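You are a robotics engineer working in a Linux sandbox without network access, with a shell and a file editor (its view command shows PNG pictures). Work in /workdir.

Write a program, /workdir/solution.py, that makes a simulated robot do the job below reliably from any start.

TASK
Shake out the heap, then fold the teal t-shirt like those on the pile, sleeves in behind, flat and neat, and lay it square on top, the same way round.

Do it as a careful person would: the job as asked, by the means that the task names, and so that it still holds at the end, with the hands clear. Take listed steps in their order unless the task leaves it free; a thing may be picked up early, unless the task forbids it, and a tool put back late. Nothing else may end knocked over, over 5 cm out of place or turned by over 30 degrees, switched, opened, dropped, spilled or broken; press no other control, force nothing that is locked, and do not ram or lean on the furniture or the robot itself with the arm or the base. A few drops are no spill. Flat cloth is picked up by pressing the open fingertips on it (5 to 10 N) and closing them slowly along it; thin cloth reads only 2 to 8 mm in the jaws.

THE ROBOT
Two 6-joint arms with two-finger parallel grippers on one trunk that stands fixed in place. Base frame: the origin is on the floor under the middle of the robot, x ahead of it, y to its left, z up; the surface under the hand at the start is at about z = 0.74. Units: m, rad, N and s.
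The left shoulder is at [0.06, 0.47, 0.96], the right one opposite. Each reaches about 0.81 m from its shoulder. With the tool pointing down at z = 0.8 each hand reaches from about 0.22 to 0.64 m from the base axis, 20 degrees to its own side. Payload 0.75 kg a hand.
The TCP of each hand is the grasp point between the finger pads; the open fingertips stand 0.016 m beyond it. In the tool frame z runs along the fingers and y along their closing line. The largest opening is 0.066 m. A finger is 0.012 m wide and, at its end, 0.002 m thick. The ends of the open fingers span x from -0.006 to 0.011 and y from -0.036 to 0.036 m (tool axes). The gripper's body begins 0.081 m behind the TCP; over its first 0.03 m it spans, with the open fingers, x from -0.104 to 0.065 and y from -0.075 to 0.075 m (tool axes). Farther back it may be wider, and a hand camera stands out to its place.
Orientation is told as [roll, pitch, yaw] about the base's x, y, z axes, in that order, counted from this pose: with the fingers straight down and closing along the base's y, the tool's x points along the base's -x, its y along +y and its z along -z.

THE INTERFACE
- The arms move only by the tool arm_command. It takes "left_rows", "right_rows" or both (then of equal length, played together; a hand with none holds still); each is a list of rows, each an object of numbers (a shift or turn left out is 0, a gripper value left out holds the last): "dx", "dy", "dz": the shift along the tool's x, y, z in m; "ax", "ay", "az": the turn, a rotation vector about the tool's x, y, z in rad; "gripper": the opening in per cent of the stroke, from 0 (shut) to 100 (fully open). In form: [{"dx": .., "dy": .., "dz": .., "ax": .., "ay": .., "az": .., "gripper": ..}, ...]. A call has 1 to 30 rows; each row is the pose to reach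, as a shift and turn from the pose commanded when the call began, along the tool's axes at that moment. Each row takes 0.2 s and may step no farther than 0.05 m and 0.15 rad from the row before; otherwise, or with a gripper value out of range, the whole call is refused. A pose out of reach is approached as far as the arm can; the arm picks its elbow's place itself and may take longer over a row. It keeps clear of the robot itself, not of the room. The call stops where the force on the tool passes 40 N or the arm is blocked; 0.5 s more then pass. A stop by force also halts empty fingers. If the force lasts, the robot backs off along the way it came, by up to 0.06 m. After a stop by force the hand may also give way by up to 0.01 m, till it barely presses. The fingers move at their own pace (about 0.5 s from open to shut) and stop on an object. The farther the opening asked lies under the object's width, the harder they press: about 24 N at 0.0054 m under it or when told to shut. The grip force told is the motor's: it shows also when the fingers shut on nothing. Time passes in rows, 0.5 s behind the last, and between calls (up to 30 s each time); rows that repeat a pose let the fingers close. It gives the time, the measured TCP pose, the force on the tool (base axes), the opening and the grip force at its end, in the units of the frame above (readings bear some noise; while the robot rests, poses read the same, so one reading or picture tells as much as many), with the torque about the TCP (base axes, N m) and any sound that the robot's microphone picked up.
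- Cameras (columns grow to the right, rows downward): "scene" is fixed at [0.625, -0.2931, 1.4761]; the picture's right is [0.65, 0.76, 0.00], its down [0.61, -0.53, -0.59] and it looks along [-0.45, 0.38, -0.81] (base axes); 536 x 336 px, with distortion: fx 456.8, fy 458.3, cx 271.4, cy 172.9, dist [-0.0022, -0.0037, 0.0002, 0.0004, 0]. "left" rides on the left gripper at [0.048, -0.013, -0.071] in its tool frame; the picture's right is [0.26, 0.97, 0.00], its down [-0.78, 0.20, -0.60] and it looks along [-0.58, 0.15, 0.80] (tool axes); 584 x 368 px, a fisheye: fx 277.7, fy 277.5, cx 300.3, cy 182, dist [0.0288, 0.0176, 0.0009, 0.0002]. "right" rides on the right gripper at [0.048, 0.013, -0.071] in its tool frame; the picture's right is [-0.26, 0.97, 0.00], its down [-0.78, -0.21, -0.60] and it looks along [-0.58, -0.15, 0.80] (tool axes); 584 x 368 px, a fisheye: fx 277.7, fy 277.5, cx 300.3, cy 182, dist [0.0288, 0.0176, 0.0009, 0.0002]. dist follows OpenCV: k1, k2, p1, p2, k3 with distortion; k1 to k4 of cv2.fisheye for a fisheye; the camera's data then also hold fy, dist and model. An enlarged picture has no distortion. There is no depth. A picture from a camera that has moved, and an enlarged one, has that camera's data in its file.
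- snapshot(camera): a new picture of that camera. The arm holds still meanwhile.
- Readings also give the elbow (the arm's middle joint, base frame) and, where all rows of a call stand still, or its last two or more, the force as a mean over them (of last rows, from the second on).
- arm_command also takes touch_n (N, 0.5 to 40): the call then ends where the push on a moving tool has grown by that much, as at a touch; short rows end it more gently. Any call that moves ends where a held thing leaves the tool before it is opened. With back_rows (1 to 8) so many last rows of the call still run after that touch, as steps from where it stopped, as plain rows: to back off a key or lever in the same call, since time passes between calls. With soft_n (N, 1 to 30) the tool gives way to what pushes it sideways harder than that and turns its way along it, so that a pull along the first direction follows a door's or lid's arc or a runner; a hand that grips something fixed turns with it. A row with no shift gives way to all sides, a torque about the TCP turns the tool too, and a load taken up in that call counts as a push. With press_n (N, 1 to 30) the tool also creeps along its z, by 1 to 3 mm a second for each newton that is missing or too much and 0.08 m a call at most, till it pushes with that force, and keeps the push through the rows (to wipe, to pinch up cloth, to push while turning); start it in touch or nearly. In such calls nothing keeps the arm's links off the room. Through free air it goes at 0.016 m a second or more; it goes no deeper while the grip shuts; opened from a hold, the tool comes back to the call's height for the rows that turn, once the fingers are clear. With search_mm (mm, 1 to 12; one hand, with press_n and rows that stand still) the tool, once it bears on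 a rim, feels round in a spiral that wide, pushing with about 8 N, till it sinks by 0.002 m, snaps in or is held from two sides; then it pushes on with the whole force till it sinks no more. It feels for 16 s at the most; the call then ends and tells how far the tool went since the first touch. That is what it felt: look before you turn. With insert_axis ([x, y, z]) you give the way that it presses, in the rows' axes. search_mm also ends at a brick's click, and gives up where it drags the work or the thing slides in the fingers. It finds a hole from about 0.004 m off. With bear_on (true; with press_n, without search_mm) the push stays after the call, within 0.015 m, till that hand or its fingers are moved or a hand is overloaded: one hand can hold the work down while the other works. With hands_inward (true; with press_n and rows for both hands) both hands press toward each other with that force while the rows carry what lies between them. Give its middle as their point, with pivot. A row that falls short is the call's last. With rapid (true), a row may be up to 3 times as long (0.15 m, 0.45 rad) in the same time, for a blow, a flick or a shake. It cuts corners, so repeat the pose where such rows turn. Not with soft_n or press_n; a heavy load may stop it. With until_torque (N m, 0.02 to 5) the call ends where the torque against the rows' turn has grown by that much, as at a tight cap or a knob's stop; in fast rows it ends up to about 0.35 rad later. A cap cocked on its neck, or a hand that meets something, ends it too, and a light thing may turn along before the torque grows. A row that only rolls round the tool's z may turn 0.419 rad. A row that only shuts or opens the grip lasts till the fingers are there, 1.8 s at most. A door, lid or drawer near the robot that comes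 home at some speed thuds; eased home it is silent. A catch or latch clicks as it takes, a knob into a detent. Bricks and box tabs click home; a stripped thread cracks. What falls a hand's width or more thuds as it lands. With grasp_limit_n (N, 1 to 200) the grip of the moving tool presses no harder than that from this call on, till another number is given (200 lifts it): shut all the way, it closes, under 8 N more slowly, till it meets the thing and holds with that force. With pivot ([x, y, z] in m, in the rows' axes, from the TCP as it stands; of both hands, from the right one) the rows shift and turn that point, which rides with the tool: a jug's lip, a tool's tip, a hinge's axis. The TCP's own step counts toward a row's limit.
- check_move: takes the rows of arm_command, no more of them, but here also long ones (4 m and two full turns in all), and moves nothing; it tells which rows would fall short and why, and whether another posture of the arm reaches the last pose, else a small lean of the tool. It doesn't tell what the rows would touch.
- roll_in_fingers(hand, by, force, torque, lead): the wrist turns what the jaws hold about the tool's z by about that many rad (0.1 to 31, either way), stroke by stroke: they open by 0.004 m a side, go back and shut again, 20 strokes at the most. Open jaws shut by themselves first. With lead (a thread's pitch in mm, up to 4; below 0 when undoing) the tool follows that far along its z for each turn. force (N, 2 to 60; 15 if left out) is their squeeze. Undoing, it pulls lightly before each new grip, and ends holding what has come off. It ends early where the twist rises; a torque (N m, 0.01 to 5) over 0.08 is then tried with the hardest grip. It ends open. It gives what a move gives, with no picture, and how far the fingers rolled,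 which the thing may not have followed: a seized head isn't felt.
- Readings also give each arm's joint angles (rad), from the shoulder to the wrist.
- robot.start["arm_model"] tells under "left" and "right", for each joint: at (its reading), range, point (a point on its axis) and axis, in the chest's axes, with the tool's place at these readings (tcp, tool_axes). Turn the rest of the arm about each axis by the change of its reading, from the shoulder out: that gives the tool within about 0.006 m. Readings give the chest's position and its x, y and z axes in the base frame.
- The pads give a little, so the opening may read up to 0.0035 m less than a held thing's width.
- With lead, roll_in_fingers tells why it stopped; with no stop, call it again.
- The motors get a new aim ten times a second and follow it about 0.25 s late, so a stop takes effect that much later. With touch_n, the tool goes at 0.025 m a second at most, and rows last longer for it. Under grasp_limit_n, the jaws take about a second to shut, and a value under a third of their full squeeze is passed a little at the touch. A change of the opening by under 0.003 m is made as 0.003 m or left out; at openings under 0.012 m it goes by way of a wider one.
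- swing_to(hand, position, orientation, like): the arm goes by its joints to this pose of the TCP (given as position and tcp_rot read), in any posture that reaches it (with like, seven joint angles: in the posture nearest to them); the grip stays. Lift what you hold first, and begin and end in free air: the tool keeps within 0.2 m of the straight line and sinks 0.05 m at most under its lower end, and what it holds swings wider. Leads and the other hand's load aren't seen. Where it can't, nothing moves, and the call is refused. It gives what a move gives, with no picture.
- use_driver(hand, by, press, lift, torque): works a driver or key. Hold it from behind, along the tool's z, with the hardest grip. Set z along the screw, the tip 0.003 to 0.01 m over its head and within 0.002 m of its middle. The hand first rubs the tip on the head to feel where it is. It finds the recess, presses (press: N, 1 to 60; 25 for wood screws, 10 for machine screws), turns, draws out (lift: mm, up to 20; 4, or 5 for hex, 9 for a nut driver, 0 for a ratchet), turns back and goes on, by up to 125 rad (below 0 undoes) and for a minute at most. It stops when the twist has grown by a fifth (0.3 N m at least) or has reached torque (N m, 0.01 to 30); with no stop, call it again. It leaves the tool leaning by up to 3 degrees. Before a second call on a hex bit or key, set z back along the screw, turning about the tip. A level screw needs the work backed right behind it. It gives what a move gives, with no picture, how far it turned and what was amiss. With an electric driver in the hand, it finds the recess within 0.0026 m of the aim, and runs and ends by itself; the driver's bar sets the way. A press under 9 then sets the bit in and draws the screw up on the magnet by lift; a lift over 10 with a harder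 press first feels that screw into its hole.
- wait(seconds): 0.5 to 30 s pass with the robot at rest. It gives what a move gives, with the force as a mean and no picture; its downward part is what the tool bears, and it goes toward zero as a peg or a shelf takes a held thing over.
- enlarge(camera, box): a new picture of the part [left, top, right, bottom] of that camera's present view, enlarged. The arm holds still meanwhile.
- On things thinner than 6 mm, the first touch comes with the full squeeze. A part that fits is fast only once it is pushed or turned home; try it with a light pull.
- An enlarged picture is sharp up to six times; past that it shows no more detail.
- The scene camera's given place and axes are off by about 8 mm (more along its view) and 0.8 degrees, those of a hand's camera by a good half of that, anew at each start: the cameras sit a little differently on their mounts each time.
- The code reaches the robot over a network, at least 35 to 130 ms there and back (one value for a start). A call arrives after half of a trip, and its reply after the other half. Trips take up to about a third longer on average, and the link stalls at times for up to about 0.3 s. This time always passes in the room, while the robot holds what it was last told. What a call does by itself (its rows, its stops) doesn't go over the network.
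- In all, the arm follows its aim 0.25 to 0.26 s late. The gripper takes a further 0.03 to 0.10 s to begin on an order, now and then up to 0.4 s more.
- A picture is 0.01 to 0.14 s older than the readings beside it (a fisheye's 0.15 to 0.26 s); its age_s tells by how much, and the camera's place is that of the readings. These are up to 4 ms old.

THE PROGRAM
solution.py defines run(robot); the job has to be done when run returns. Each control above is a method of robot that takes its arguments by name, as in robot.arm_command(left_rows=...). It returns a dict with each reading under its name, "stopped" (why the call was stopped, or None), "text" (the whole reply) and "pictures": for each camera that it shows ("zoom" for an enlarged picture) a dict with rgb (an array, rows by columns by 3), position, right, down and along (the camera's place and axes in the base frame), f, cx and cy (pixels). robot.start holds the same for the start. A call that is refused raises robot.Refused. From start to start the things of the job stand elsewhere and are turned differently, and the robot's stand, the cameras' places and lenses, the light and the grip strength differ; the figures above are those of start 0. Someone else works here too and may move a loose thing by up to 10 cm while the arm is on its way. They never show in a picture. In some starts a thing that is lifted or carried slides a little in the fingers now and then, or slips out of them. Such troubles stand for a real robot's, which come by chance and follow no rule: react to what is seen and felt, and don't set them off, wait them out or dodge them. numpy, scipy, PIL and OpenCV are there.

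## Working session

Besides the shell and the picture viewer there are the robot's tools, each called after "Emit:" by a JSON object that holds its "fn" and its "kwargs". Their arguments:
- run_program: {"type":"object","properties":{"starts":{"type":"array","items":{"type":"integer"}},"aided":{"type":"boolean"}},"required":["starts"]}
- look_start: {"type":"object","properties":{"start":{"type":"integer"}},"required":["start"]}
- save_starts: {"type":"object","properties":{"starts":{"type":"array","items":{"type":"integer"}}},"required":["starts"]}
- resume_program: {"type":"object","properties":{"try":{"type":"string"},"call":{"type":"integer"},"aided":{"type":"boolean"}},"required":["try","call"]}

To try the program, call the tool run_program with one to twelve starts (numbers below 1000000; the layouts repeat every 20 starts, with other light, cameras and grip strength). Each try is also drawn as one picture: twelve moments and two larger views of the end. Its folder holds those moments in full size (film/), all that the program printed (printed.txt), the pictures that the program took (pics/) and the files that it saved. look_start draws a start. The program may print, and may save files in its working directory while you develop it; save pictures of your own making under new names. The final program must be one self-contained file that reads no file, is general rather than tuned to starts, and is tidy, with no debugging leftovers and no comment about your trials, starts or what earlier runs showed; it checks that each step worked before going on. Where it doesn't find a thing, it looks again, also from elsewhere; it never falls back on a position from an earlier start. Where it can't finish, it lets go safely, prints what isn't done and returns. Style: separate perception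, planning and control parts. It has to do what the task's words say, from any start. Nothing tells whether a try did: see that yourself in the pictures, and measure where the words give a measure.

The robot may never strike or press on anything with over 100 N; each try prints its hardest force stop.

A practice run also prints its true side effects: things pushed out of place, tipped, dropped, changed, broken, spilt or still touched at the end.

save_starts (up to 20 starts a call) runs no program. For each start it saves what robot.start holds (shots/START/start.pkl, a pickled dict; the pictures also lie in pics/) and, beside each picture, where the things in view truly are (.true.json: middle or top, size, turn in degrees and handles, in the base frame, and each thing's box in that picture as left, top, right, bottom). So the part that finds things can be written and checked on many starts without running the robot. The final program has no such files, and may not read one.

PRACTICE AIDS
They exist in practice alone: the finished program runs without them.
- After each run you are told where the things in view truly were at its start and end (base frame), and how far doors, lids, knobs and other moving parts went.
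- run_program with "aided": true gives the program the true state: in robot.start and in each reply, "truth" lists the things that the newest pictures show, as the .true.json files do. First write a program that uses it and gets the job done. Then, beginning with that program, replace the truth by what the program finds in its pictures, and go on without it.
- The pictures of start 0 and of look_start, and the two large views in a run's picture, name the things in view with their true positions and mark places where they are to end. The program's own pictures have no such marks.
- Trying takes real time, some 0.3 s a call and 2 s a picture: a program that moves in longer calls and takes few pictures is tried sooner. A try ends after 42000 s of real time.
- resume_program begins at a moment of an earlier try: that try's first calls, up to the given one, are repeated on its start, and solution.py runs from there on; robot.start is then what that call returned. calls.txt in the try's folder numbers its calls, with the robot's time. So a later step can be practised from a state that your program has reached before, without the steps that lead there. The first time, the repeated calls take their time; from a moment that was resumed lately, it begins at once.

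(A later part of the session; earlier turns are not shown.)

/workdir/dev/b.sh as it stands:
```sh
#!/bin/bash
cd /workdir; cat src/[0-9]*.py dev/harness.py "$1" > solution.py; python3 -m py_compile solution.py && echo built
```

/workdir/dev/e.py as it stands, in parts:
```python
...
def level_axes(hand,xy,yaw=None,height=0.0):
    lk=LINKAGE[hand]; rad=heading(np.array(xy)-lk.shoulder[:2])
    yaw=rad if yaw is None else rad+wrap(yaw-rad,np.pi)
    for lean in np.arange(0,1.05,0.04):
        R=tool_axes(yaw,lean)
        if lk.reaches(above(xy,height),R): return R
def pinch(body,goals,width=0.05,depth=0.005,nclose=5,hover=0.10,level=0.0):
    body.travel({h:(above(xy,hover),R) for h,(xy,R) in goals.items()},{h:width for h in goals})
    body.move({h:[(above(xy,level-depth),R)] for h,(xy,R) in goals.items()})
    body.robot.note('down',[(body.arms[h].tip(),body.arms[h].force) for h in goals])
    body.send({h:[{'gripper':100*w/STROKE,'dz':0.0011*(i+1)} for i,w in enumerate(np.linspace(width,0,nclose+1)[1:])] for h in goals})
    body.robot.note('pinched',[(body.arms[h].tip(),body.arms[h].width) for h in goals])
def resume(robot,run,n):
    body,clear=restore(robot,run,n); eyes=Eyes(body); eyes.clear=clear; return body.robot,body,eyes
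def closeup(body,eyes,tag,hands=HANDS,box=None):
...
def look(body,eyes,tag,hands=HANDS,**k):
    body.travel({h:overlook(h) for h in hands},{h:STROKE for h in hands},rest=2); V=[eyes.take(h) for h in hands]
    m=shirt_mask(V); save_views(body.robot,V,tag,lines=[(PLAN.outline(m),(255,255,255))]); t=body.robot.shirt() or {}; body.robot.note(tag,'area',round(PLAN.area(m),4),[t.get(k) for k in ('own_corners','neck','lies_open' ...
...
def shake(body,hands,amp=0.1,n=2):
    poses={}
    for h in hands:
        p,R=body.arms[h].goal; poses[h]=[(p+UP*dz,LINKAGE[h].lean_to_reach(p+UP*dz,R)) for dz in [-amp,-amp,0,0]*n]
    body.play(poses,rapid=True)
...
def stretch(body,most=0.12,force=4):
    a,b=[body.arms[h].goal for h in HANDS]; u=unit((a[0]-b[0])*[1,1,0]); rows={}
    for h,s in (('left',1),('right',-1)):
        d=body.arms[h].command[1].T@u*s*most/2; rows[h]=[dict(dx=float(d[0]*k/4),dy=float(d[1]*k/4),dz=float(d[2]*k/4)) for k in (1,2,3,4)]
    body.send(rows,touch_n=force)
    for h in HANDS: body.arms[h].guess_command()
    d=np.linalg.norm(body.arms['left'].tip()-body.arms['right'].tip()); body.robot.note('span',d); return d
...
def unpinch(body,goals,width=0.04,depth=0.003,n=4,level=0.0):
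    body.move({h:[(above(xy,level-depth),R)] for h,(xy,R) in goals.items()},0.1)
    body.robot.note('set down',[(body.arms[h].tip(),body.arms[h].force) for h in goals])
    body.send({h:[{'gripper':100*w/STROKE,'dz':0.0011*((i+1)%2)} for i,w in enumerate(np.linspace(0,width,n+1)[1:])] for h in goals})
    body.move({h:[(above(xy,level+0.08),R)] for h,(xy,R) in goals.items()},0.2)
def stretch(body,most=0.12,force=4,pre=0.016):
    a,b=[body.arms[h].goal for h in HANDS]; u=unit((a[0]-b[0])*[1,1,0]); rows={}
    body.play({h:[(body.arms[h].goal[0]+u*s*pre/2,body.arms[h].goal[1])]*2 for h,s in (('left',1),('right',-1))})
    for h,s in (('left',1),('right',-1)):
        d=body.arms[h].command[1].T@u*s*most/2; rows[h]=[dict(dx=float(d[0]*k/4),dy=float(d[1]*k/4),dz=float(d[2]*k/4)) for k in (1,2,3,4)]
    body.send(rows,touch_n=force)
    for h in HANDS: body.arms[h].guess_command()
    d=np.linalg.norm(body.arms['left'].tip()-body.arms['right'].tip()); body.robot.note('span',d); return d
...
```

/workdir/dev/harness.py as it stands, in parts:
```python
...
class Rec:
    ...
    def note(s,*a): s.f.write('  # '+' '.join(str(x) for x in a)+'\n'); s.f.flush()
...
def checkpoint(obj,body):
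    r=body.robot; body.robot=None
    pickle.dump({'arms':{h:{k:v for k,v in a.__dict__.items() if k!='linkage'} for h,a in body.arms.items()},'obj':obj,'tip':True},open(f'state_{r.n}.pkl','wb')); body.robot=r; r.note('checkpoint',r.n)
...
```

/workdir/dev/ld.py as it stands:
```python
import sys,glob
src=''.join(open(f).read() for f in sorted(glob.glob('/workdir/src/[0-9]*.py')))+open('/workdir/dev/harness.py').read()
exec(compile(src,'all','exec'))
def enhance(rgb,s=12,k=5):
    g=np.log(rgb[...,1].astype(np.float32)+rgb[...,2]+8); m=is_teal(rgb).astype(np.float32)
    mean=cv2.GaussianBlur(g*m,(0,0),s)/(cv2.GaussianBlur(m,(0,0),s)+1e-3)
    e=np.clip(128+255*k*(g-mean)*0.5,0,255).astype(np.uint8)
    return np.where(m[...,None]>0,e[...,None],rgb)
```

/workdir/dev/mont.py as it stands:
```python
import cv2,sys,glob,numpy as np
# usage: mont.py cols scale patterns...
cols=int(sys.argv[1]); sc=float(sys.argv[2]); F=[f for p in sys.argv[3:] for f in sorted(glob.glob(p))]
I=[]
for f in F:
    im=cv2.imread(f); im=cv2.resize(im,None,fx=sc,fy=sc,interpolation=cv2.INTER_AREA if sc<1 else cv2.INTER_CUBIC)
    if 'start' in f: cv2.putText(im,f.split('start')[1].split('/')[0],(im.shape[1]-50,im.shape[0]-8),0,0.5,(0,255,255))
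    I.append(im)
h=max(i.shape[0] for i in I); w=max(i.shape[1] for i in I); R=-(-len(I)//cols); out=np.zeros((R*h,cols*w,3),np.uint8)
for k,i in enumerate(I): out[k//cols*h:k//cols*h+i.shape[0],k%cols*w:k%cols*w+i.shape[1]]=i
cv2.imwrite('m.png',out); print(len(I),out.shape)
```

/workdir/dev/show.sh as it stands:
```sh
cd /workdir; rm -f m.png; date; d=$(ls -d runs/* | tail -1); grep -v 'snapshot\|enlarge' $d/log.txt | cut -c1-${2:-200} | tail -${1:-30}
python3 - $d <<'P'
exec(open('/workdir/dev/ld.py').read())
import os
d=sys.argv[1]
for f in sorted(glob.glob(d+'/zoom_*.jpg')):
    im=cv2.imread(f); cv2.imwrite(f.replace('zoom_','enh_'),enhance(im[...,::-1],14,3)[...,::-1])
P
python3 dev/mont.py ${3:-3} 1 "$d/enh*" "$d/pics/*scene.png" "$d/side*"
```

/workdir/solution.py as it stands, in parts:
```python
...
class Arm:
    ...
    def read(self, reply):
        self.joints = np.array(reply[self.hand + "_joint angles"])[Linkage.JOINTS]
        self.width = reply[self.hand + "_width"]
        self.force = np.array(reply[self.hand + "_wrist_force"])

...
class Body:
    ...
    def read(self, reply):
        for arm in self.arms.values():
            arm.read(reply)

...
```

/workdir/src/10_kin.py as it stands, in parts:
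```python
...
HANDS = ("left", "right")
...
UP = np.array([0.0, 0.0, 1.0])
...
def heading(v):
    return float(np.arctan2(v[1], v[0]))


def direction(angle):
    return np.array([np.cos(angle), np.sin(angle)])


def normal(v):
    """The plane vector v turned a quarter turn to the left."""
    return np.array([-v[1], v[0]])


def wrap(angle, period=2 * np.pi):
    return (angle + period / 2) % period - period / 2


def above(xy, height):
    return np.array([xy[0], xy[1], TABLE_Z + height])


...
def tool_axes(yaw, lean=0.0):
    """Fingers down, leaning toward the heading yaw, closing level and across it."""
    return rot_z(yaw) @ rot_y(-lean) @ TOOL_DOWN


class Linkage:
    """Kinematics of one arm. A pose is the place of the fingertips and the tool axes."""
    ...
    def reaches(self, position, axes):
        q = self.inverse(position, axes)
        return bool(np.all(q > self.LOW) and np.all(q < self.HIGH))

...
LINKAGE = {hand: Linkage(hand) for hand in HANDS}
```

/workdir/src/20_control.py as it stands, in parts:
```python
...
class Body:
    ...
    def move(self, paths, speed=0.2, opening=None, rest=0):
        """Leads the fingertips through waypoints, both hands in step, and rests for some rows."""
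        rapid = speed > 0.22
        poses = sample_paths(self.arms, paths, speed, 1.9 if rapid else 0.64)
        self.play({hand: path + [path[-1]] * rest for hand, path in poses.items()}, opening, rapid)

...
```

View /workdir/m.png

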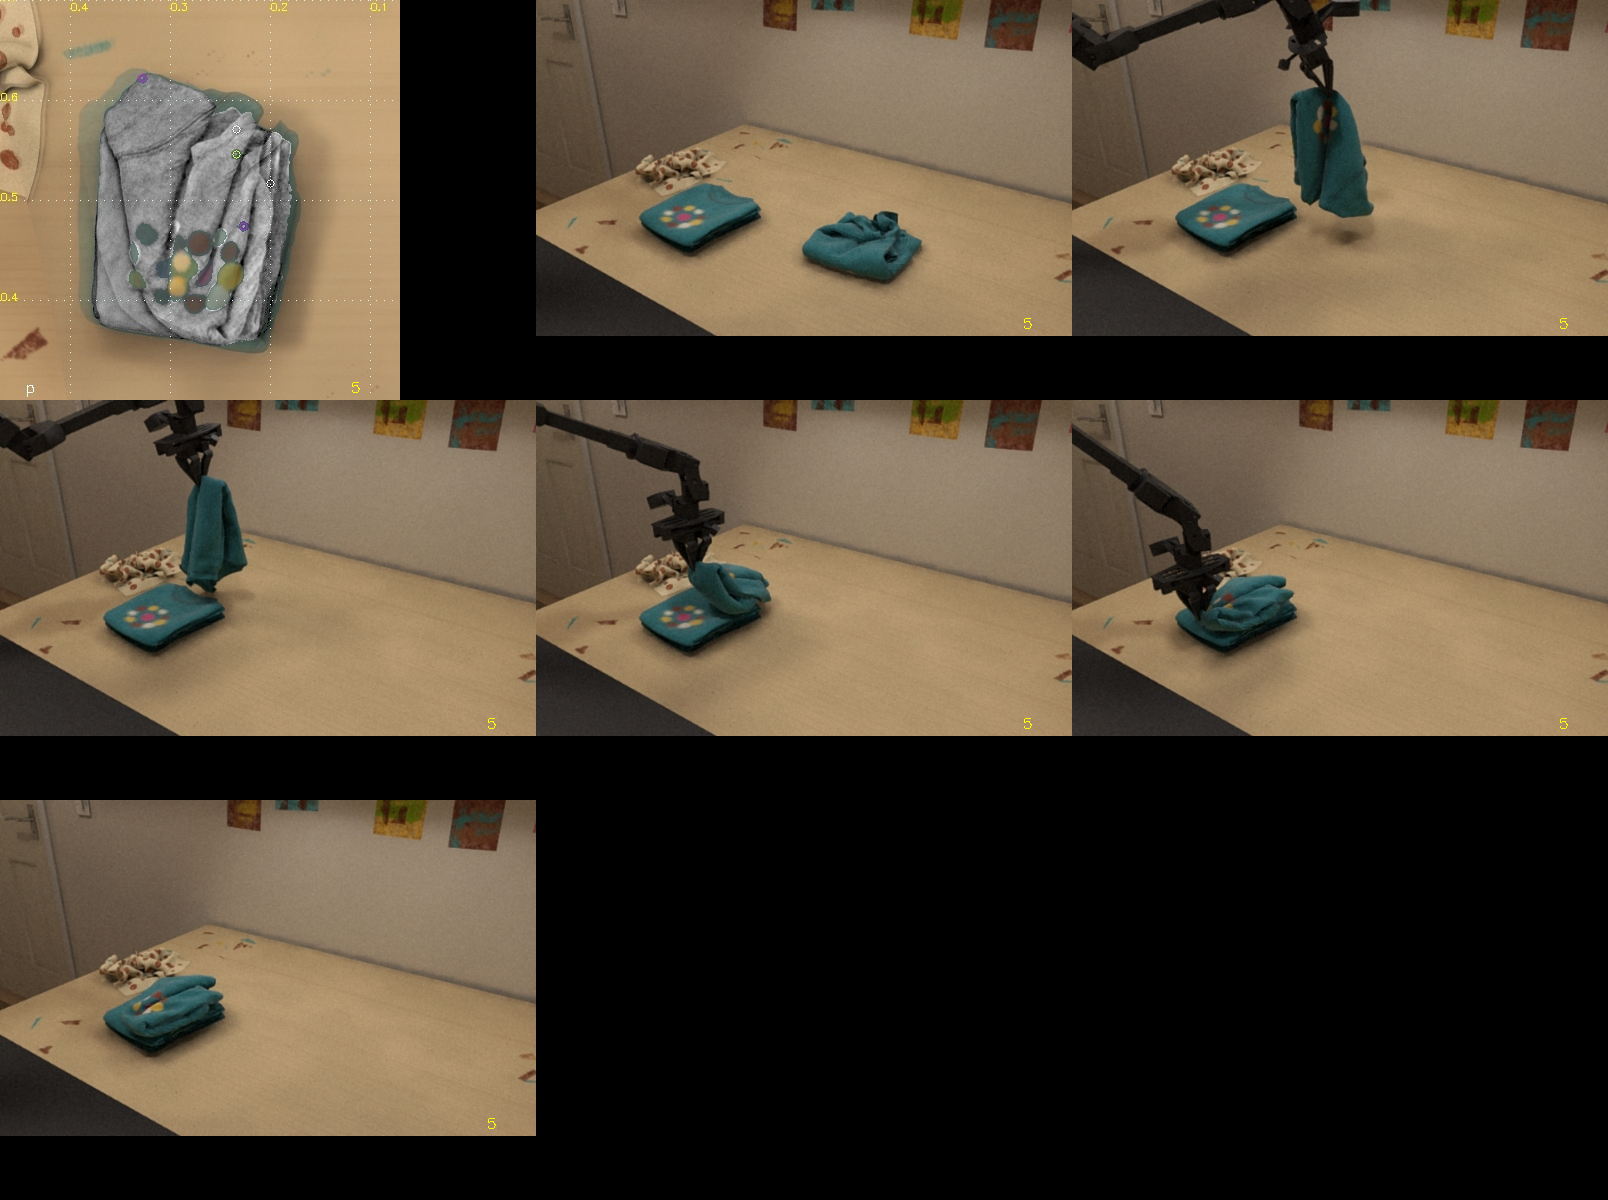

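```bash
cd /workdir; cat >> dev/lib1.py <<'E'
def line(centre,ang,span,z,yaws):
    """ang: heading of the line from the right hand to the left, less 90 deg"""
    n=normal(direction(ang))
    return {h:(above(np.array(centre)+s*n*span/2,z),tool_axes(yaws[h]+ang)) for h,s in(('left',1),('right',-1))}
def lead(body,keys,yaws,speed=0.25,rest=0):
    L=[line(*k,yaws) for k in keys]; body.move({h:[l[h] for l in L] for h in HANDS},speed,rest=rest)
E
cat dev/lib1.py > dev/e.py; cat >> dev/e.py <<'E'
def run(robot):
    r,body,eyes=resume(robot,'010_start5',138); B=(0.18,0.72,-0.35,0.23)
    a=np.array([0.618,0.055]); b=np.array([0.618,-0.183])
    pinch(body,{'left':(a,level_axes('left',a,-0.8)),'right':(b,level_axes('right',b,0.8))},0.04,hover=0.06)
    Y={'left':-0.8,'right':0.8}; d=0.255
    lead(body,[((0.6,-0.064),0,d,0.06),((0.45,-0.08),0.2,d,0.36),((0.42,-0.16),1.3,d,0.36)],Y,0.35)
    Y2={'left':-1.9,'right':-0.5}
    lead(body,[((0.42,-0.16),1.45,d,0.30),((0.42,-0.10),1.57,d,0.12),((0.42,0.0),1.57,d,0.02)],Y2,0.3)
    pl,pr=np.array([0.42-d/2,0]),np.array([0.42+d/2,0])
    unpinch(body,{'left':(pl,level_axes('left',pl,-0.5)),'right':(pr,level_axes('right',pr))},0.04)
    V,m=look(body,eyes,'swap'); closeup(body,eyes,'swap',box=B); checkpoint(eyes.clear,body)
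    pinch(body,{'left':(pr,level_axes('left',pr)),'right':(pl,level_axes('right',pl,0.5))},0.04,hover=0.06)
    Y3={'left':-0.77+1.57,'right':0.5+1.57}
    lead(body,[((0.42,0),-1.57,d,0.06),((0.42,-0.06),-1.3,d,0.3)],Y3,0.35)
    Y={'left':-0.5,'right':0.5}
    lead(body,[((0.45,-0.06),0,d-0.02,0.46)],Y,0.35); d=stretch(body,0.08)-0.005; shake(body,HANDS,n=1); checkpoint(eyes.clear,body)
    c=-0.06
    lead(body,[((0.67,c),0,d,0.42),((0.68,c),0,d,0.38),((0.58,c),0,d,0.31),((0.37,c),0,d,0.125)],Y,0.3); r.snapshot(camera='scene')
    lead(body,[((0.35,c),0,d-0.05,0.095),((0.33,c),0,d-0.08,0.05),((0.31,c),0,d-0.05,0.03),((0.29,c),0,d,0.02)],Y,0.15); r.snapshot(camera='scene')
    unpinch(body,{h:(p[:2],R) for h,(p,R) in line((0.285,c),0,d,0,Y).items()},0.04)
    V,m=look(body,eyes,'P'); closeup(body,eyes,'P',box=B); checkpoint(eyes.clear,body)
E
dev/b.sh dev/e.py
```

```text
built
```

Emit:
{"fn": "resume_program", "kwargs": {"try": "010_start5", "call": 138, "aided": true}}

```text
start 5: the program ran to its end; ended at 266 s after 37 calls; force stops 0; side effects: none; picture: runs/020_start5/film.png
truly, at the start (base frame, m): teal t-shirt middle [0.475, -0.086, 0.771], its own corners (two of the hem, then the upper outer ends) [[0.466, -0.126, 0.741], [0.447, -0.076, 0.742], [0.463, 0.034, 0.741], [0.531, -0.123, 0.741]], the middle of its top edge [0.475, -0.062, 0.783], 20% lying open; folded teal t-shirt middle [0.475, 0.277, 0.771], turned -94.0 degrees; folded teal t-shirt middle [0.485, 0.276, 0.75], turned -97.0 degrees
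truly, at the end (base frame, m): teal t-shirt middle [0.373, -0.073, 0.75], its own corners (two of the hem, then the upper outer ends) [[0.608, 0.04, 0.746], [0.53, -0.246, 0.742], [0.264, -0.193, 0.755], [0.342, 0.096, 0.758]], the middle of its top edge [0.293, -0.043, 0.742], 67% lying open
```

```bash
cd /workdir; dev/show.sh 42 210 2
```

```text
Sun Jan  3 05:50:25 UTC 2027
139 arm_command t=226.6 real=2 rapid=True | l n=8 [0.6153, 0.0578, 0.8222] F=[0.6, 0.1, 1.1] w=0.04 | r n=8 [0.6197, -0.1924, 0.8215] F=[-0.8, -1.0, 0.8] w=0.04 
140 arm_command t=227.6 real=3  | l n=2 [0.6177, 0.0556, 0.7621] F=[-4.9, 2.2, 2.7] w=0.04 | r n=2 [0.622, -0.1916, 0.7586] F=[-1.8, -0.4, 3.8] w=0.04 
  # down [(array([0.622, 0.053, 0.746]), array([-4.9,  2.2,  2.7])), (array([ 0.624, -0.191,  0.743]), array([-1.8, -0.4,  3.8]))]
141 arm_command t=229.1 real=18  | l n=5 [0.6209, 0.0521, 0.7618] F=[-5.7, 3.1, 4.9] w=0.0028 | r n=5 [0.6237, -0.1892, 0.7586] F=[-6.0, -2.6, 7.2] w=0.0034 
  # pinched [(array([0.627, 0.049, 0.747]), 0.0028), (array([ 0.626, -0.189,  0.742]), 0.0034)]
142 arm_command t=232.0 real=25 rapid=True | l n=10 [0.3008, -0.1184, 1.1183] F=[2.0, -1.4, 0.0] w=0.0028 | r n=10 [0.539, -0.1998, 1.1144] F=[-5.7, -2.9, -3.7] w=0.0034 
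143 arm_command t=234.5 real=20 rapid=True | l n=9 [0.3078, -0.0012, 0.7746] F=[3.6, -3.8, -0.9] w=0.0028 | r n=9 [0.5432, -0.0009, 0.7764] F=[-2.1, -0.1, 1.3] w=0.0034 
144 arm_command t=235.7 real=9  | l n=3 [0.3085, -0.0024, 0.7638] F=[-0.8, 5.3, 13.5] w=0.0028 | r n=3 [0.5452, 0.0021, 0.7616] F=[1.4, 1.7, 4.9] w=0.0034 
  # set down [(array([0.308, 0.001, 0.748]), array([-0.8,  5.3, 13.5])), (array([0.551, 0.004, 0.746]), array([1.4, 1.7, 4.9]))]
145 arm_command t=237.0 real=14  | l n=4 [0.3105, -0.0023, 0.7623] F=[-1.2, 6.0, 12.3] w=0.0389 | r n=4 [0.5465, 0.0011, 0.7604] F=[1.0, 0.7, 4.0] w=0.0398 
146 arm_command t=238.3 real=10  | l n=3 [0.3029, -0.002, 0.8321] F=[0.5, 0.0, -1.6] w=0.0395 | r n=3 [0.5435, -0.0042, 0.8318] F=[0.4, -0.9, -1.7] w=0.0398 
147 arm_command t=240.9 real=4 rapid=True | l n=10 [0.295, 0.1986, 1.4246] F=[0.1, 0.3, -2.6] w=0.0655 | r n=10 [0.26, -0.2072, 1.4112] F=[-1.2, -0.3, -2.0] w=0.0658 
  # swap area 0.0822 [[[0.549, -0.244, 0.742], [0.287, -0.174, 0.742], [0.288, -0.017, 0.741], [0.609, -0.065, 0.753]], [0.424, 0.072, 0.742], 0.57, 0.788]
  # checkpoint 153
154 arm_command t=244.0 real=2 rapid=True | l n=8 [0.5467, -0.0008, 0.8194] F=[0.8, -0.7, 0.7] w=0.0395 | r n=8 [0.3002, -0.0009, 0.8139] F=[0.1, 0.7, 1.1] w=0.0398 
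155 arm_command t=245.0 real=5  | l n=2 [0.5503, -0.0032, 0.7635] F=[-4.6, 4.7, 6.4] w=0.0395 | r n=2 [0.3012, 0.0015, 0.7595] F=[-1.3, -2.4, 11.5] w=0.0395 
  # down [(array([ 0.555, -0.005,  0.748]), array([-4.6,  4.7,  6.4])), (array([0.301, 0.001, 0.743]), array([-1.3, -2.4, 11.5]))]
156 arm_command t=246.7 real=19  | l n=5 [0.5518, -0.0103, 0.7631] F=[-2.1, 2.0, 9.1] w=0.0039 | r n=5 [0.2998, 0.0067, 0.7591] F=[-3.4, -5.3, 18.8] w=0.0067 
  # pinched [(array([ 0.556, -0.012,  0.747]), 0.0039), (array([0.3  , 0.006, 0.743]), 0.0067)]
157 arm_command t=248.4 real=19 rapid=True | l n=5 [0.5409, -0.0239, 1.0469] F=[4.7, -5.1, 1.3] w=0.0036 | r n=5 [0.3045, -0.0968, 1.0454] F=[-1.4, -0.2, -2.4] w=0.0056 
158 arm_command t=249.8 real=14 rapid=True | l n=4 [0.4482, 0.0585, 1.2044] F=[1.3, -0.1, -0.3] w=0.0039 | r n=4 [0.448, -0.1873, 1.2071] F=[-0.8, 0.2, -1.8] w=0.0056 
159 arm_command t=250.9 real=16  | l n=2 [0.4453, 0.065, 1.2052] F=[3.3, -5.7, 2.9] w=0.0039 | r n=2 [0.446, -0.1892, 1.2068] F=[2.8, 5.4, 3.6] w=0.0056 
160 arm_command t=252.7 real=22 touch_n=4 STOP=stopped in row 3 (left hand): the force on the tool changed by as much as was asked; the commanded pose now lies on the row's line, as far along as the tool got | 
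  # span 0.25934600330813534
161 arm_command t=254.3 real=23 rapid=True | l n=4 [0.4367, 0.0727, 1.1982] F=[-3.4, 0.8, -2.5] w=0.0039 | r n=4 [0.4412, -0.1943, 1.2028] F=[-3.4, 0.5, -4.6] w=0.0056 
  # checkpoint 161
162 arm_command t=257.5 real=38 rapid=True | l n=12 [0.3747, 0.0627, 0.884] F=[2.9, -6.8, -0.9] w=0.0036 | r n=12 [0.3791, -0.1889, 0.8838] F=[3.0, 4.3, -0.9] w=0.0056 
164 arm_command t=259.5 real=19  | l n=6 [0.296, 0.0621, 0.7797] F=[2.1, -5.0, -0.9] w=0.0039 | r n=6 [0.2989, -0.1854, 0.7765] F=[1.5, 3.9, -0.5] w=0.0056 
166 arm_command t=260.5 real=15  | l n=2 [0.2943, 0.0613, 0.7638] F=[0.0, -1.0, 7.8] w=0.0039 | r n=2 [0.2976, -0.1833, 0.7609] F=[-0.4, -1.3, 19.2] w=0.0056 
  # set down [(array([0.293, 0.065, 0.747]), array([ 0. , -1. ,  7.8])), (array([ 0.297, -0.185,  0.745]), array([-0.4, -1.3, 19.2]))]
167 arm_command t=261.9 real=22  | l n=4 [0.2938, 0.0633, 0.761] F=[0.4, 0.8, 8.7] w=0.0398 | r n=4 [0.3004, -0.1856, 0.7604] F=[0.5, -4.3, 20.4] w=0.0395 
168 arm_command t=263.1 real=14  | l n=3 [0.2919, 0.0651, 0.837] F=[0.1, 0.0, -0.4] w=0.04 | r n=3 [0.2942, -0.1909, 0.835] F=[-0.1, -0.2, -1.0] w=0.0403 
169 arm_command t=265.5 real=8 rapid=True | l n=9 [0.2966, 0.1998, 1.4339] F=[0.2, -1.0, 1.4] w=0.0661 | r n=9 [0.2597, -0.2067, 1.4166] F=[1.7, 2.0, 5.2] w=0.0661 
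  # P area 0.0972 [[[0.608, 0.04, 0.746], [0.53, -0.246, 0.742], [0.264, -0.193, 0.755], [0.342, 0.096, 0.758]], [0.293, -0.043, 0.742], 0.67, 0.793]
  # checkpoint 175
4 (1080, 1160, 3)
```

View /workdir/m.png

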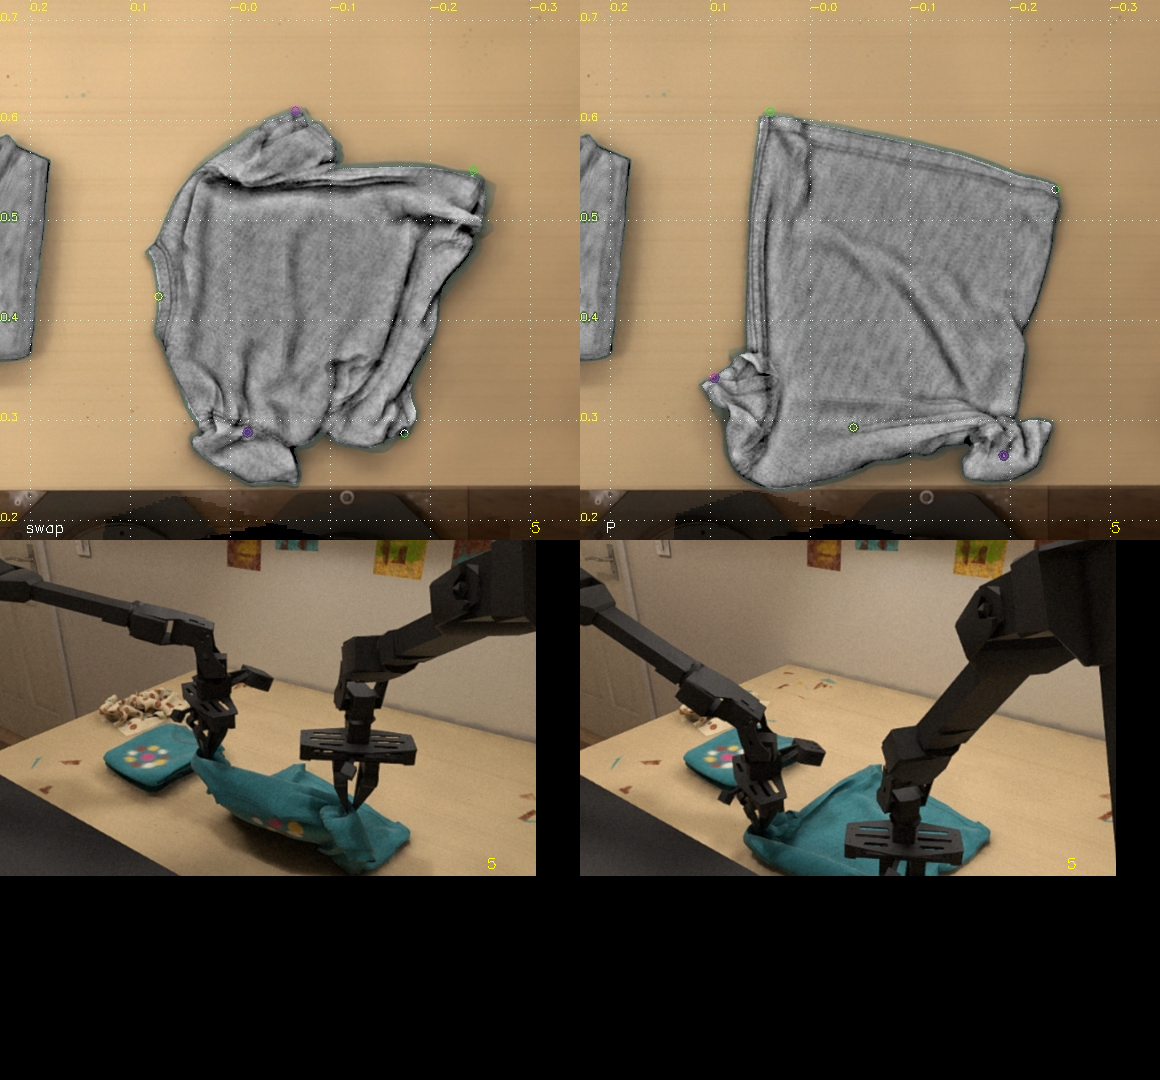

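```bash
cd /workdir; cat dev/lib1.py > dev/e.py; cat >> dev/e.py <<'E'
def run(robot):
    r,body,eyes=resume(robot,'010_start5',138); B=(0.18,0.72,-0.35,0.23)
    a=np.array([0.62,0.055]); b=np.array([0.62,-0.18])
    pinch(body,{'left':(a,level_axes('left',a,-0.8)),'right':(b,level_axes('right',b,0.8))},0.04,hover=0.06)
    Y={'left':-0.8,'right':0.8}; d=0.24; c=-0.06
    lead(body,[((0.6,c),0,d,0.06),((0.48,c),0,d,0.30),((0.5,c),0,d,0.44)],Y,0.3); d=stretch(body,0.08)-0.005; shake(body,HANDS,n=1)
    lead(body,[((0.67,c),0,d,0.42),((0.68,c),0,d,0.38),((0.58,c),0,d,0.31),((0.37,c),0,d,0.135)],Y,0.3); r.snapshot(camera='scene'); checkpoint(eyes.clear,body)
    lead(body,[((0.36,c),0,d-0.01,0.11),((0.345,c),0,d-0.06,0.08),((0.33,c),0,d-0.09,0.05)],Y,0.1); r.snapshot(camera='scene')
    lead(body,[((0.31,c),0,d-0.06,0.03),((0.29,c),0,d,0.02)],Y,0.1)
    unpinch(body,{h:(p[:2],R) for h,(p,R) in line((0.28,c),0,d,0,Y).items()},0.04)
    V,m=look(body,eyes,'P'); closeup(body,eyes,'P',box=B); checkpoint(eyes.clear,body)
E
dev/b.sh dev/e.py
```

```text
built
```

Emit:
{"fn": "resume_program", "kwargs": {"try": "010_start5", "call": 138, "aided": true}}

```text
start 5: the program ran to its end; ended at 249 s after 22 calls; force stops 0; side effects: none; picture: runs/021_start5/film.png
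truly, at the start (base frame, m): teal t-shirt middle [0.475, -0.086, 0.771], its own corners (two of the hem, then the upper outer ends) [[0.466, -0.126, 0.741], [0.447, -0.076, 0.742], [0.463, 0.034, 0.741], [0.531, -0.123, 0.741]], the middle of its top edge [0.475, -0.062, 0.783], 20% lying open; folded teal t-shirt middle [0.475, 0.277, 0.771], turned -94.0 degrees; folded teal t-shirt middle [0.485, 0.276, 0.75], turned -97.0 degrees
truly, at the end (base frame, m): teal t-shirt middle [0.388, -0.063, 0.748], its own corners (two of the hem, then the upper outer ends) [[0.585, -0.218, 0.742], [0.589, 0.062, 0.742], [0.351, 0.123, 0.75], [0.339, -0.237, 0.766]], the middle of its top edge [0.341, -0.051, 0.746], 73% lying open
```

```bash
cd /workdir; dev/show.sh 42 210 3 | grep '#\|STOP\|reach'
```

```text
  # down [(array([0.625, 0.052, 0.746]), array([-4.8,  2.3,  3.4])), (array([ 0.627, -0.187,  0.742]), array([2.5, 1.2, 7.8]))]
  # pinched [(array([0.629, 0.049, 0.747]), 0.0039), (array([ 0.628, -0.184,  0.742]), 0.0031)]
144 arm_command t=234.0 real=15 touch_n=4 STOP=stopped in row 2 (left hand): the force on the tool changed by as much as was asked; the commanded pose now lies on the row's line, as far along as the tool got | 
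  # span 0.2450079747781171
  # checkpoint 147
  # set down [(array([0.287, 0.054, 0.745]), array([ 0.7, -0.5, 10.3])), (array([ 0.289, -0.18 ,  0.743]), array([ 1.1, -1.5, 11.7]))]
  # P area 0.1059 [[[0.585, -0.218, 0.742], [0.589, 0.062, 0.742], [0.351, 0.123, 0.75], [0.339, -0.237, 0.766]], [0.341, -0.051, 0.746], 0.73, 0.779]
  # checkpoint 160
```

View /workdir/m.png

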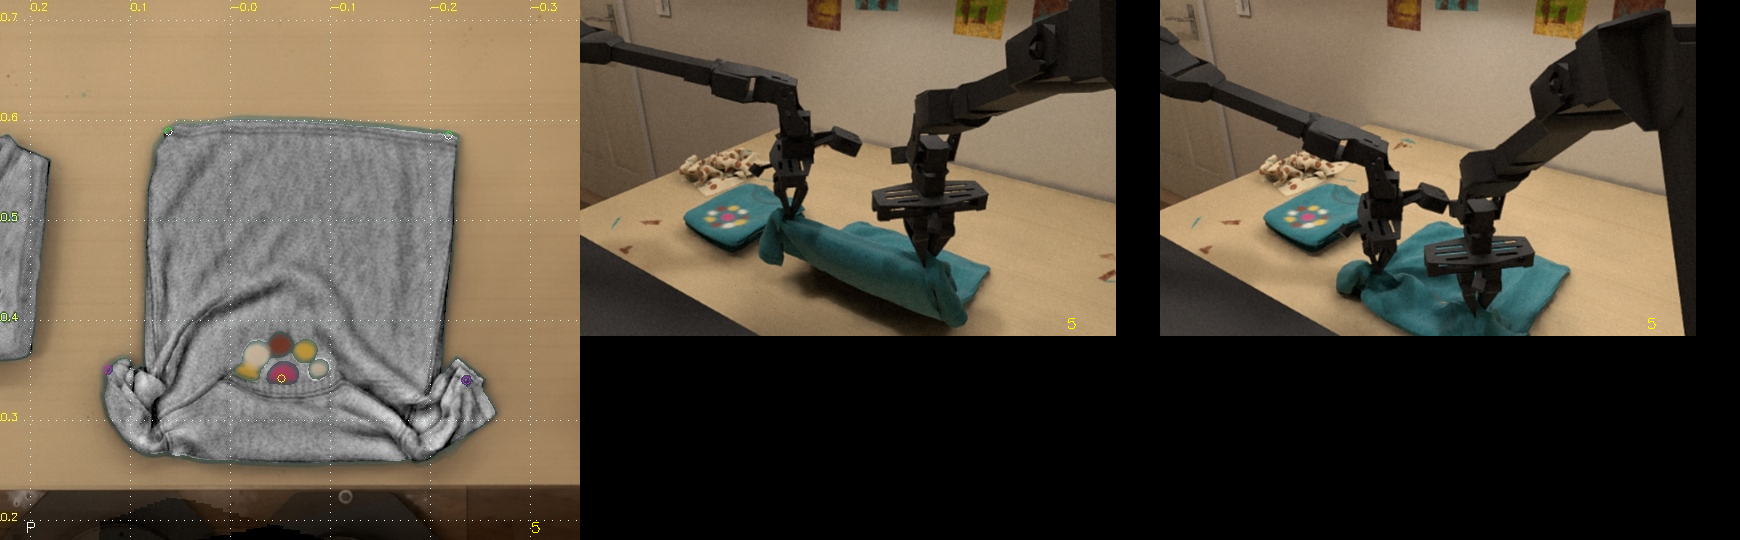

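```bash
cd /workdir; cat dev/lib1.py > dev/e.py; cat >> dev/e.py <<'E'
def run(robot):
    r,body,eyes=resume(robot,'010_start5',138); B=(0.18,0.72,-0.42,0.18)
    a=np.array([0.62,0.055]); b=np.array([0.62,-0.18])
    pinch(body,{'left':(a,level_axes('left',a,-0.9)),'right':(b,level_axes('right',b,-0.3))},0.04,hover=0.06)
    Y={'left':-0.9,'right':-0.3}; d=0.24
    lead(body,[((0.6,-0.064),0,d,0.06),((0.45,-0.1),0.2,d,0.36),((0.39,-0.24),1.2,d,0.42),((0.385,-0.28),1.4,d,0.39)],Y,0.35,rest=1)
    lead(body,[((0.385,-0.27),1.45,d,0.33),((0.385,-0.15),1.5,d,0.21),((0.385,0.04),1.5,d,0.02)],Y,0.3)
    L=line((0.385,0.04),1.5,d,0,Y)
    unpinch(body,{h:(L[h][0][:2],level_axes(h,L[h][0][:2],Y[h]+1.5)) for h in HANDS},0.04)
    V,m=look(body,eyes,'swap'); closeup(body,eyes,'swap',box=B); checkpoint(eyes.clear,body)
E
dev/b.sh dev/e.py; python3 - <<'E'
exec(open('/workdir/solution.py').read())
Y={'left':-0.9,'right':-0.3};L=line((0.385,0.04),1.5,0.24,0,Y)
for h,p,y in [('left',[0.62,0.055],-0.9),('right',[0.62,-0.18],-0.3)]+[(h,L[h][0][:2],Y[h]+1.5) for h in HANDS]: R=level_axes(h,p,y); print(None if R is None else np.degrees(np.arccos(-R[2,2])))
E
```

```text
built
34.37746770784939
16.04281826366306
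0.0
25.210142985756228
```

Emit:
{"fn": "resume_program", "kwargs": {"try": "010_start5", "call": 138, "aided": true}}

```text
start 5: the program crashed; ended at 238 s after 6 calls; force stops 0; side effects: paint tee is still touched; picture: runs/022_start5/film.png
truly, at the start (base frame, m): teal t-shirt middle [0.475, -0.086, 0.771], its own corners (two of the hem, then the upper outer ends) [[0.466, -0.126, 0.741], [0.447, -0.076, 0.742], [0.463, 0.034, 0.741], [0.531, -0.123, 0.741]], the middle of its top edge [0.475, -0.062, 0.783], 20% lying open; folded teal t-shirt middle [0.475, 0.277, 0.771], turned -94.0 degrees; folded teal t-shirt middle [0.485, 0.276, 0.75], turned -97.0 degrees
truly, at the end (base frame, m): teal t-shirt middle [0.386, -0.092, 0.748], its own corners (two of the hem, then the upper outer ends) [[0.5, -0.326, 0.749], [0.229, -0.271, 0.745], [0.248, 0.018, 0.741], [0.513, -0.032, 0.741]], the middle of its top edge [0.408, 0.037, 0.742], 74% lying open; folded teal t-shirt middle [0.475, 0.277, 0.771], turned -94.0 degrees; folded teal t-shirt middle [0.485, 0.276, 0.75], turned -97.0 degrees
Traceback (most recent call last):
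  File "solution.py", line 733, in run
    unpinch(body,{h:(L[h][0][:2],level_axes(h,L[h][0][:2],Y[h]+1.5)) for h in HANDS},0.04)
    ~~~~~~~^^^^^^^^^^^^^^^^^^^^^^^^^^^^^^^^^^^^^^^^^^^^^^^^^^^^^^^^^^^^^^^^^^^^^^^^^^^^^^^
  File "solution.py", line 682, in unpinch
    body.move({h:[(above(xy,level-depth),R)] for h,(xy,R) in goals.items()},0.1)
    ~~~~~~~~~^^^^^^^^^^^^^^^^^^^^^^^^^^^^^^^^^^^^^^^^^^^^^^^^^^^^^^^^^^^^^^^^^^^
  File "solution.py", line 495, in move
    self.play({hand: path + [path[-1]] * rest for hand, path in poses.items()}, opening, rapid)
    ~~~~~~~~~^^^^^^^^^^^^^^^^^^^^^^^^^^^^^^^^^^^^^^^^^^^^^^^^^^^^^^^^^^^^^^^^^^^^^^^^^^^^^^^^^^
  File "solution.py", line 489, in play
    raise Trouble("an arm was stopped on its way")
<run_path>.Trouble: an arm was stopped on its way
```

```bash
cd /workdir; dev/show.sh 42 410 1 | grep '#\|STOP\|reach'
```

```text
  # down [(array([0.625, 0.053, 0.747]), array([-5.1,  2.2,  4. ])), (array([ 0.624, -0.186,  0.743]), array([-3.3, -1. ,  4.3]))]
  # pinched [(array([0.629, 0.049, 0.748]), 0.005), (array([ 0.628, -0.184,  0.743]), 0.0045)]
144 arm_command t=238.1 real=31  | l n=25 [0.2769, 0.0465, 0.7647] F=[0.2, 1.4, 1.7] w=0.0025 | r n=25 [0.5029, 0.0266, 0.7612] F=[1.2, 2.1, 0.2] w=0.0042 left hand out of reach, approached as far as the arm can: row 12 (row 12: joint 6 at its end (1 is at the shoulder); short by 0.003 m and 0.14 rad)Traceback (most recent call last):
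  File "/workdir/dev/mont.py", line 9, in <module>
    h=max(i.shape[0] for i in I); w=max(i.shape[1] for i in I); R=-(-len(I)//cols); out=np.zeros((R*h,cols*w,3),np.uint8)
ValueError: max() iterable argument is empty
```

View /workdir/m.png

```text
The path /workdir/m.png does not exist. Please provide a valid path.
```

```bash
cd /workdir; cat > src/18_axes.py <<'E'


def clear_of_trunk(hand, point, axes):
    wrist = point - axes[:, 2] * Linkage.HAND
    return wrist[0] > 0.235 or wrist[2] > 1.02


def pinch_axes(hand, point, yaw, firmness=1.0):
    """Tool axes that reach the point with both fingertips level, turned as near to yaw as can be.

    Gives (cost, yaw, axes), or None where the point is out of reach.
    """
    leans = np.arange(0.0, 0.76, 0.05)
    choices = [(firmness * abs(turn) + 0.6 * abs(lean), yaw + turn, lean)
               for turn in np.arange(-1.5, 1.51, 0.15) for lean in np.append(leans, -leans[1:14])]
    for cost, turned, lean in sorted(choices):
        axes = tool_axes(turned, lean)
        if LINKAGE[hand].reaches(point - 0.008 * UP, axes) and clear_of_trunk(hand, point, axes):
            return cost, turned, axes
    return None


def outward(hand, point):
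    return heading(point[:2] - LINKAGE[hand].shoulder[:2])


def nearest_turn(hand, point, yaw, later=0.0):
    """Of the two yaws that close along one line, that which leaves room to turn later."""
    middle = outward(hand, point) - later / 2
    return middle + wrap(yaw - middle, np.pi)
E
cat >> dev/lib1.py <<'E'
def take(body,pts,yaws,later=0.0,width=0.04,**k):
    G={};Y={}
    for h,p in pts.items():
        p=np.array(p); _,Y[h],R=pinch_axes(h,above(p,0),nearest_turn(h,p,yaws[h],later)); G[h]=(p,R)
    body.robot.note('take',Y,[round(float(np.arccos(-g[1][2,2])),2) for g in G.values()])
    pinch(body,G,width,hover=0.06,**k); return Y
def put(body,pts,yaws,width=0.04,**k):
    unpinch(body,{h:(np.array(p[:2]),pinch_axes(h,above(p,0),yaws[h])[2]) for h,p in pts.items()},width,**k)
E
cat dev/lib1.py > dev/e.py; cat >> dev/e.py <<'E'
def run(robot):
    r,body,eyes=resume(robot,'010_start5',138); B=(0.18,0.72,-0.42,0.18)
    Y=take(body,{'left':(0.62,0.055),'right':(0.62,-0.18)},{'left':-1.0,'right':-0.3},1.5); d=0.245
    lead(body,[((0.6,-0.064),0,d,0.06),((0.45,-0.1),0.2,d,0.36),((0.39,-0.24),1.2,d,0.42),((0.39,-0.28),1.4,d,0.39)],Y,0.35,rest=1)
    lead(body,[((0.39,-0.27),1.45,d,0.33),((0.39,-0.15),1.5,d,0.21),((0.39,0.03),1.5,d,0.025)],Y,0.3)
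    L=line((0.39,0.04),1.5,d,0,Y)
    put(body,{h:L[h][0] for h in HANDS},{h:Y[h]+1.5 for h in HANDS})
    V,m=look(body,eyes,'swap'); closeup(body,eyes,'swap',box=B); checkpoint(eyes.clear,body)
E
dev/b.sh dev/e.py
```

```text
built
```

Emit:
{"fn": "resume_program", "kwargs": {"try": "010_start5", "call": 138, "aided": true}}

```text
start 5: the program ran to its end; ended at 242 s after 15 calls; force stops 0; side effects: none; picture: runs/023_start5/film.png
truly, at the start (base frame, m): teal t-shirt middle [0.475, -0.086, 0.771], its own corners (two of the hem, then the upper outer ends) [[0.466, -0.126, 0.741], [0.447, -0.076, 0.742], [0.463, 0.034, 0.741], [0.531, -0.123, 0.741]], the middle of its top edge [0.475, -0.062, 0.783], 20% lying open; folded teal t-shirt middle [0.475, 0.277, 0.771], turned -94.0 degrees; folded teal t-shirt middle [0.485, 0.276, 0.75], turned -97.0 degrees
truly, at the end (base frame, m): teal t-shirt middle [0.391, -0.095, 0.745], its own corners (two of the hem, then the upper outer ends) [[0.514, -0.324, 0.748], [0.261, -0.278, 0.752], [0.233, 0.015, 0.734], [0.545, -0.052, 0.742]], the middle of its top edge [0.398, 0.095, 0.742], 81% lying open
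```

```bash
cd /workdir; dev/show.sh 42 410 1 | grep '#\|STOP\|reach'
```

```text
  # take {'left': np.float64(-1.0000000000000009), 'right': np.float64(-0.3000000000000009)} [0.65, 0.3]
  # down [(array([0.627, 0.054, 0.747]), array([-4.3,  1.4,  4.1])), (array([ 0.625, -0.186,  0.744]), array([-2.4, -0.6,  3. ]))]
  # pinched [(array([0.629, 0.049, 0.748]), 0.005), (array([ 0.628, -0.185,  0.744]), 0.0039)]
  # set down [(array([0.277, 0.042, 0.745]), array([ 0.4,  0. , 10.1])), (array([0.519, 0.032, 0.745]), array([2. , 2.3, 4.5]))]
  # swap area 0.1197 [[[0.514, -0.324, 0.748], [0.261, -0.278, 0.752], [0.233, 0.015, 0.734], [0.545, -0.052, 0.742]], [0.398, 0.095, 0.742], 0.81, 0.771]
  # checkpoint 153
```

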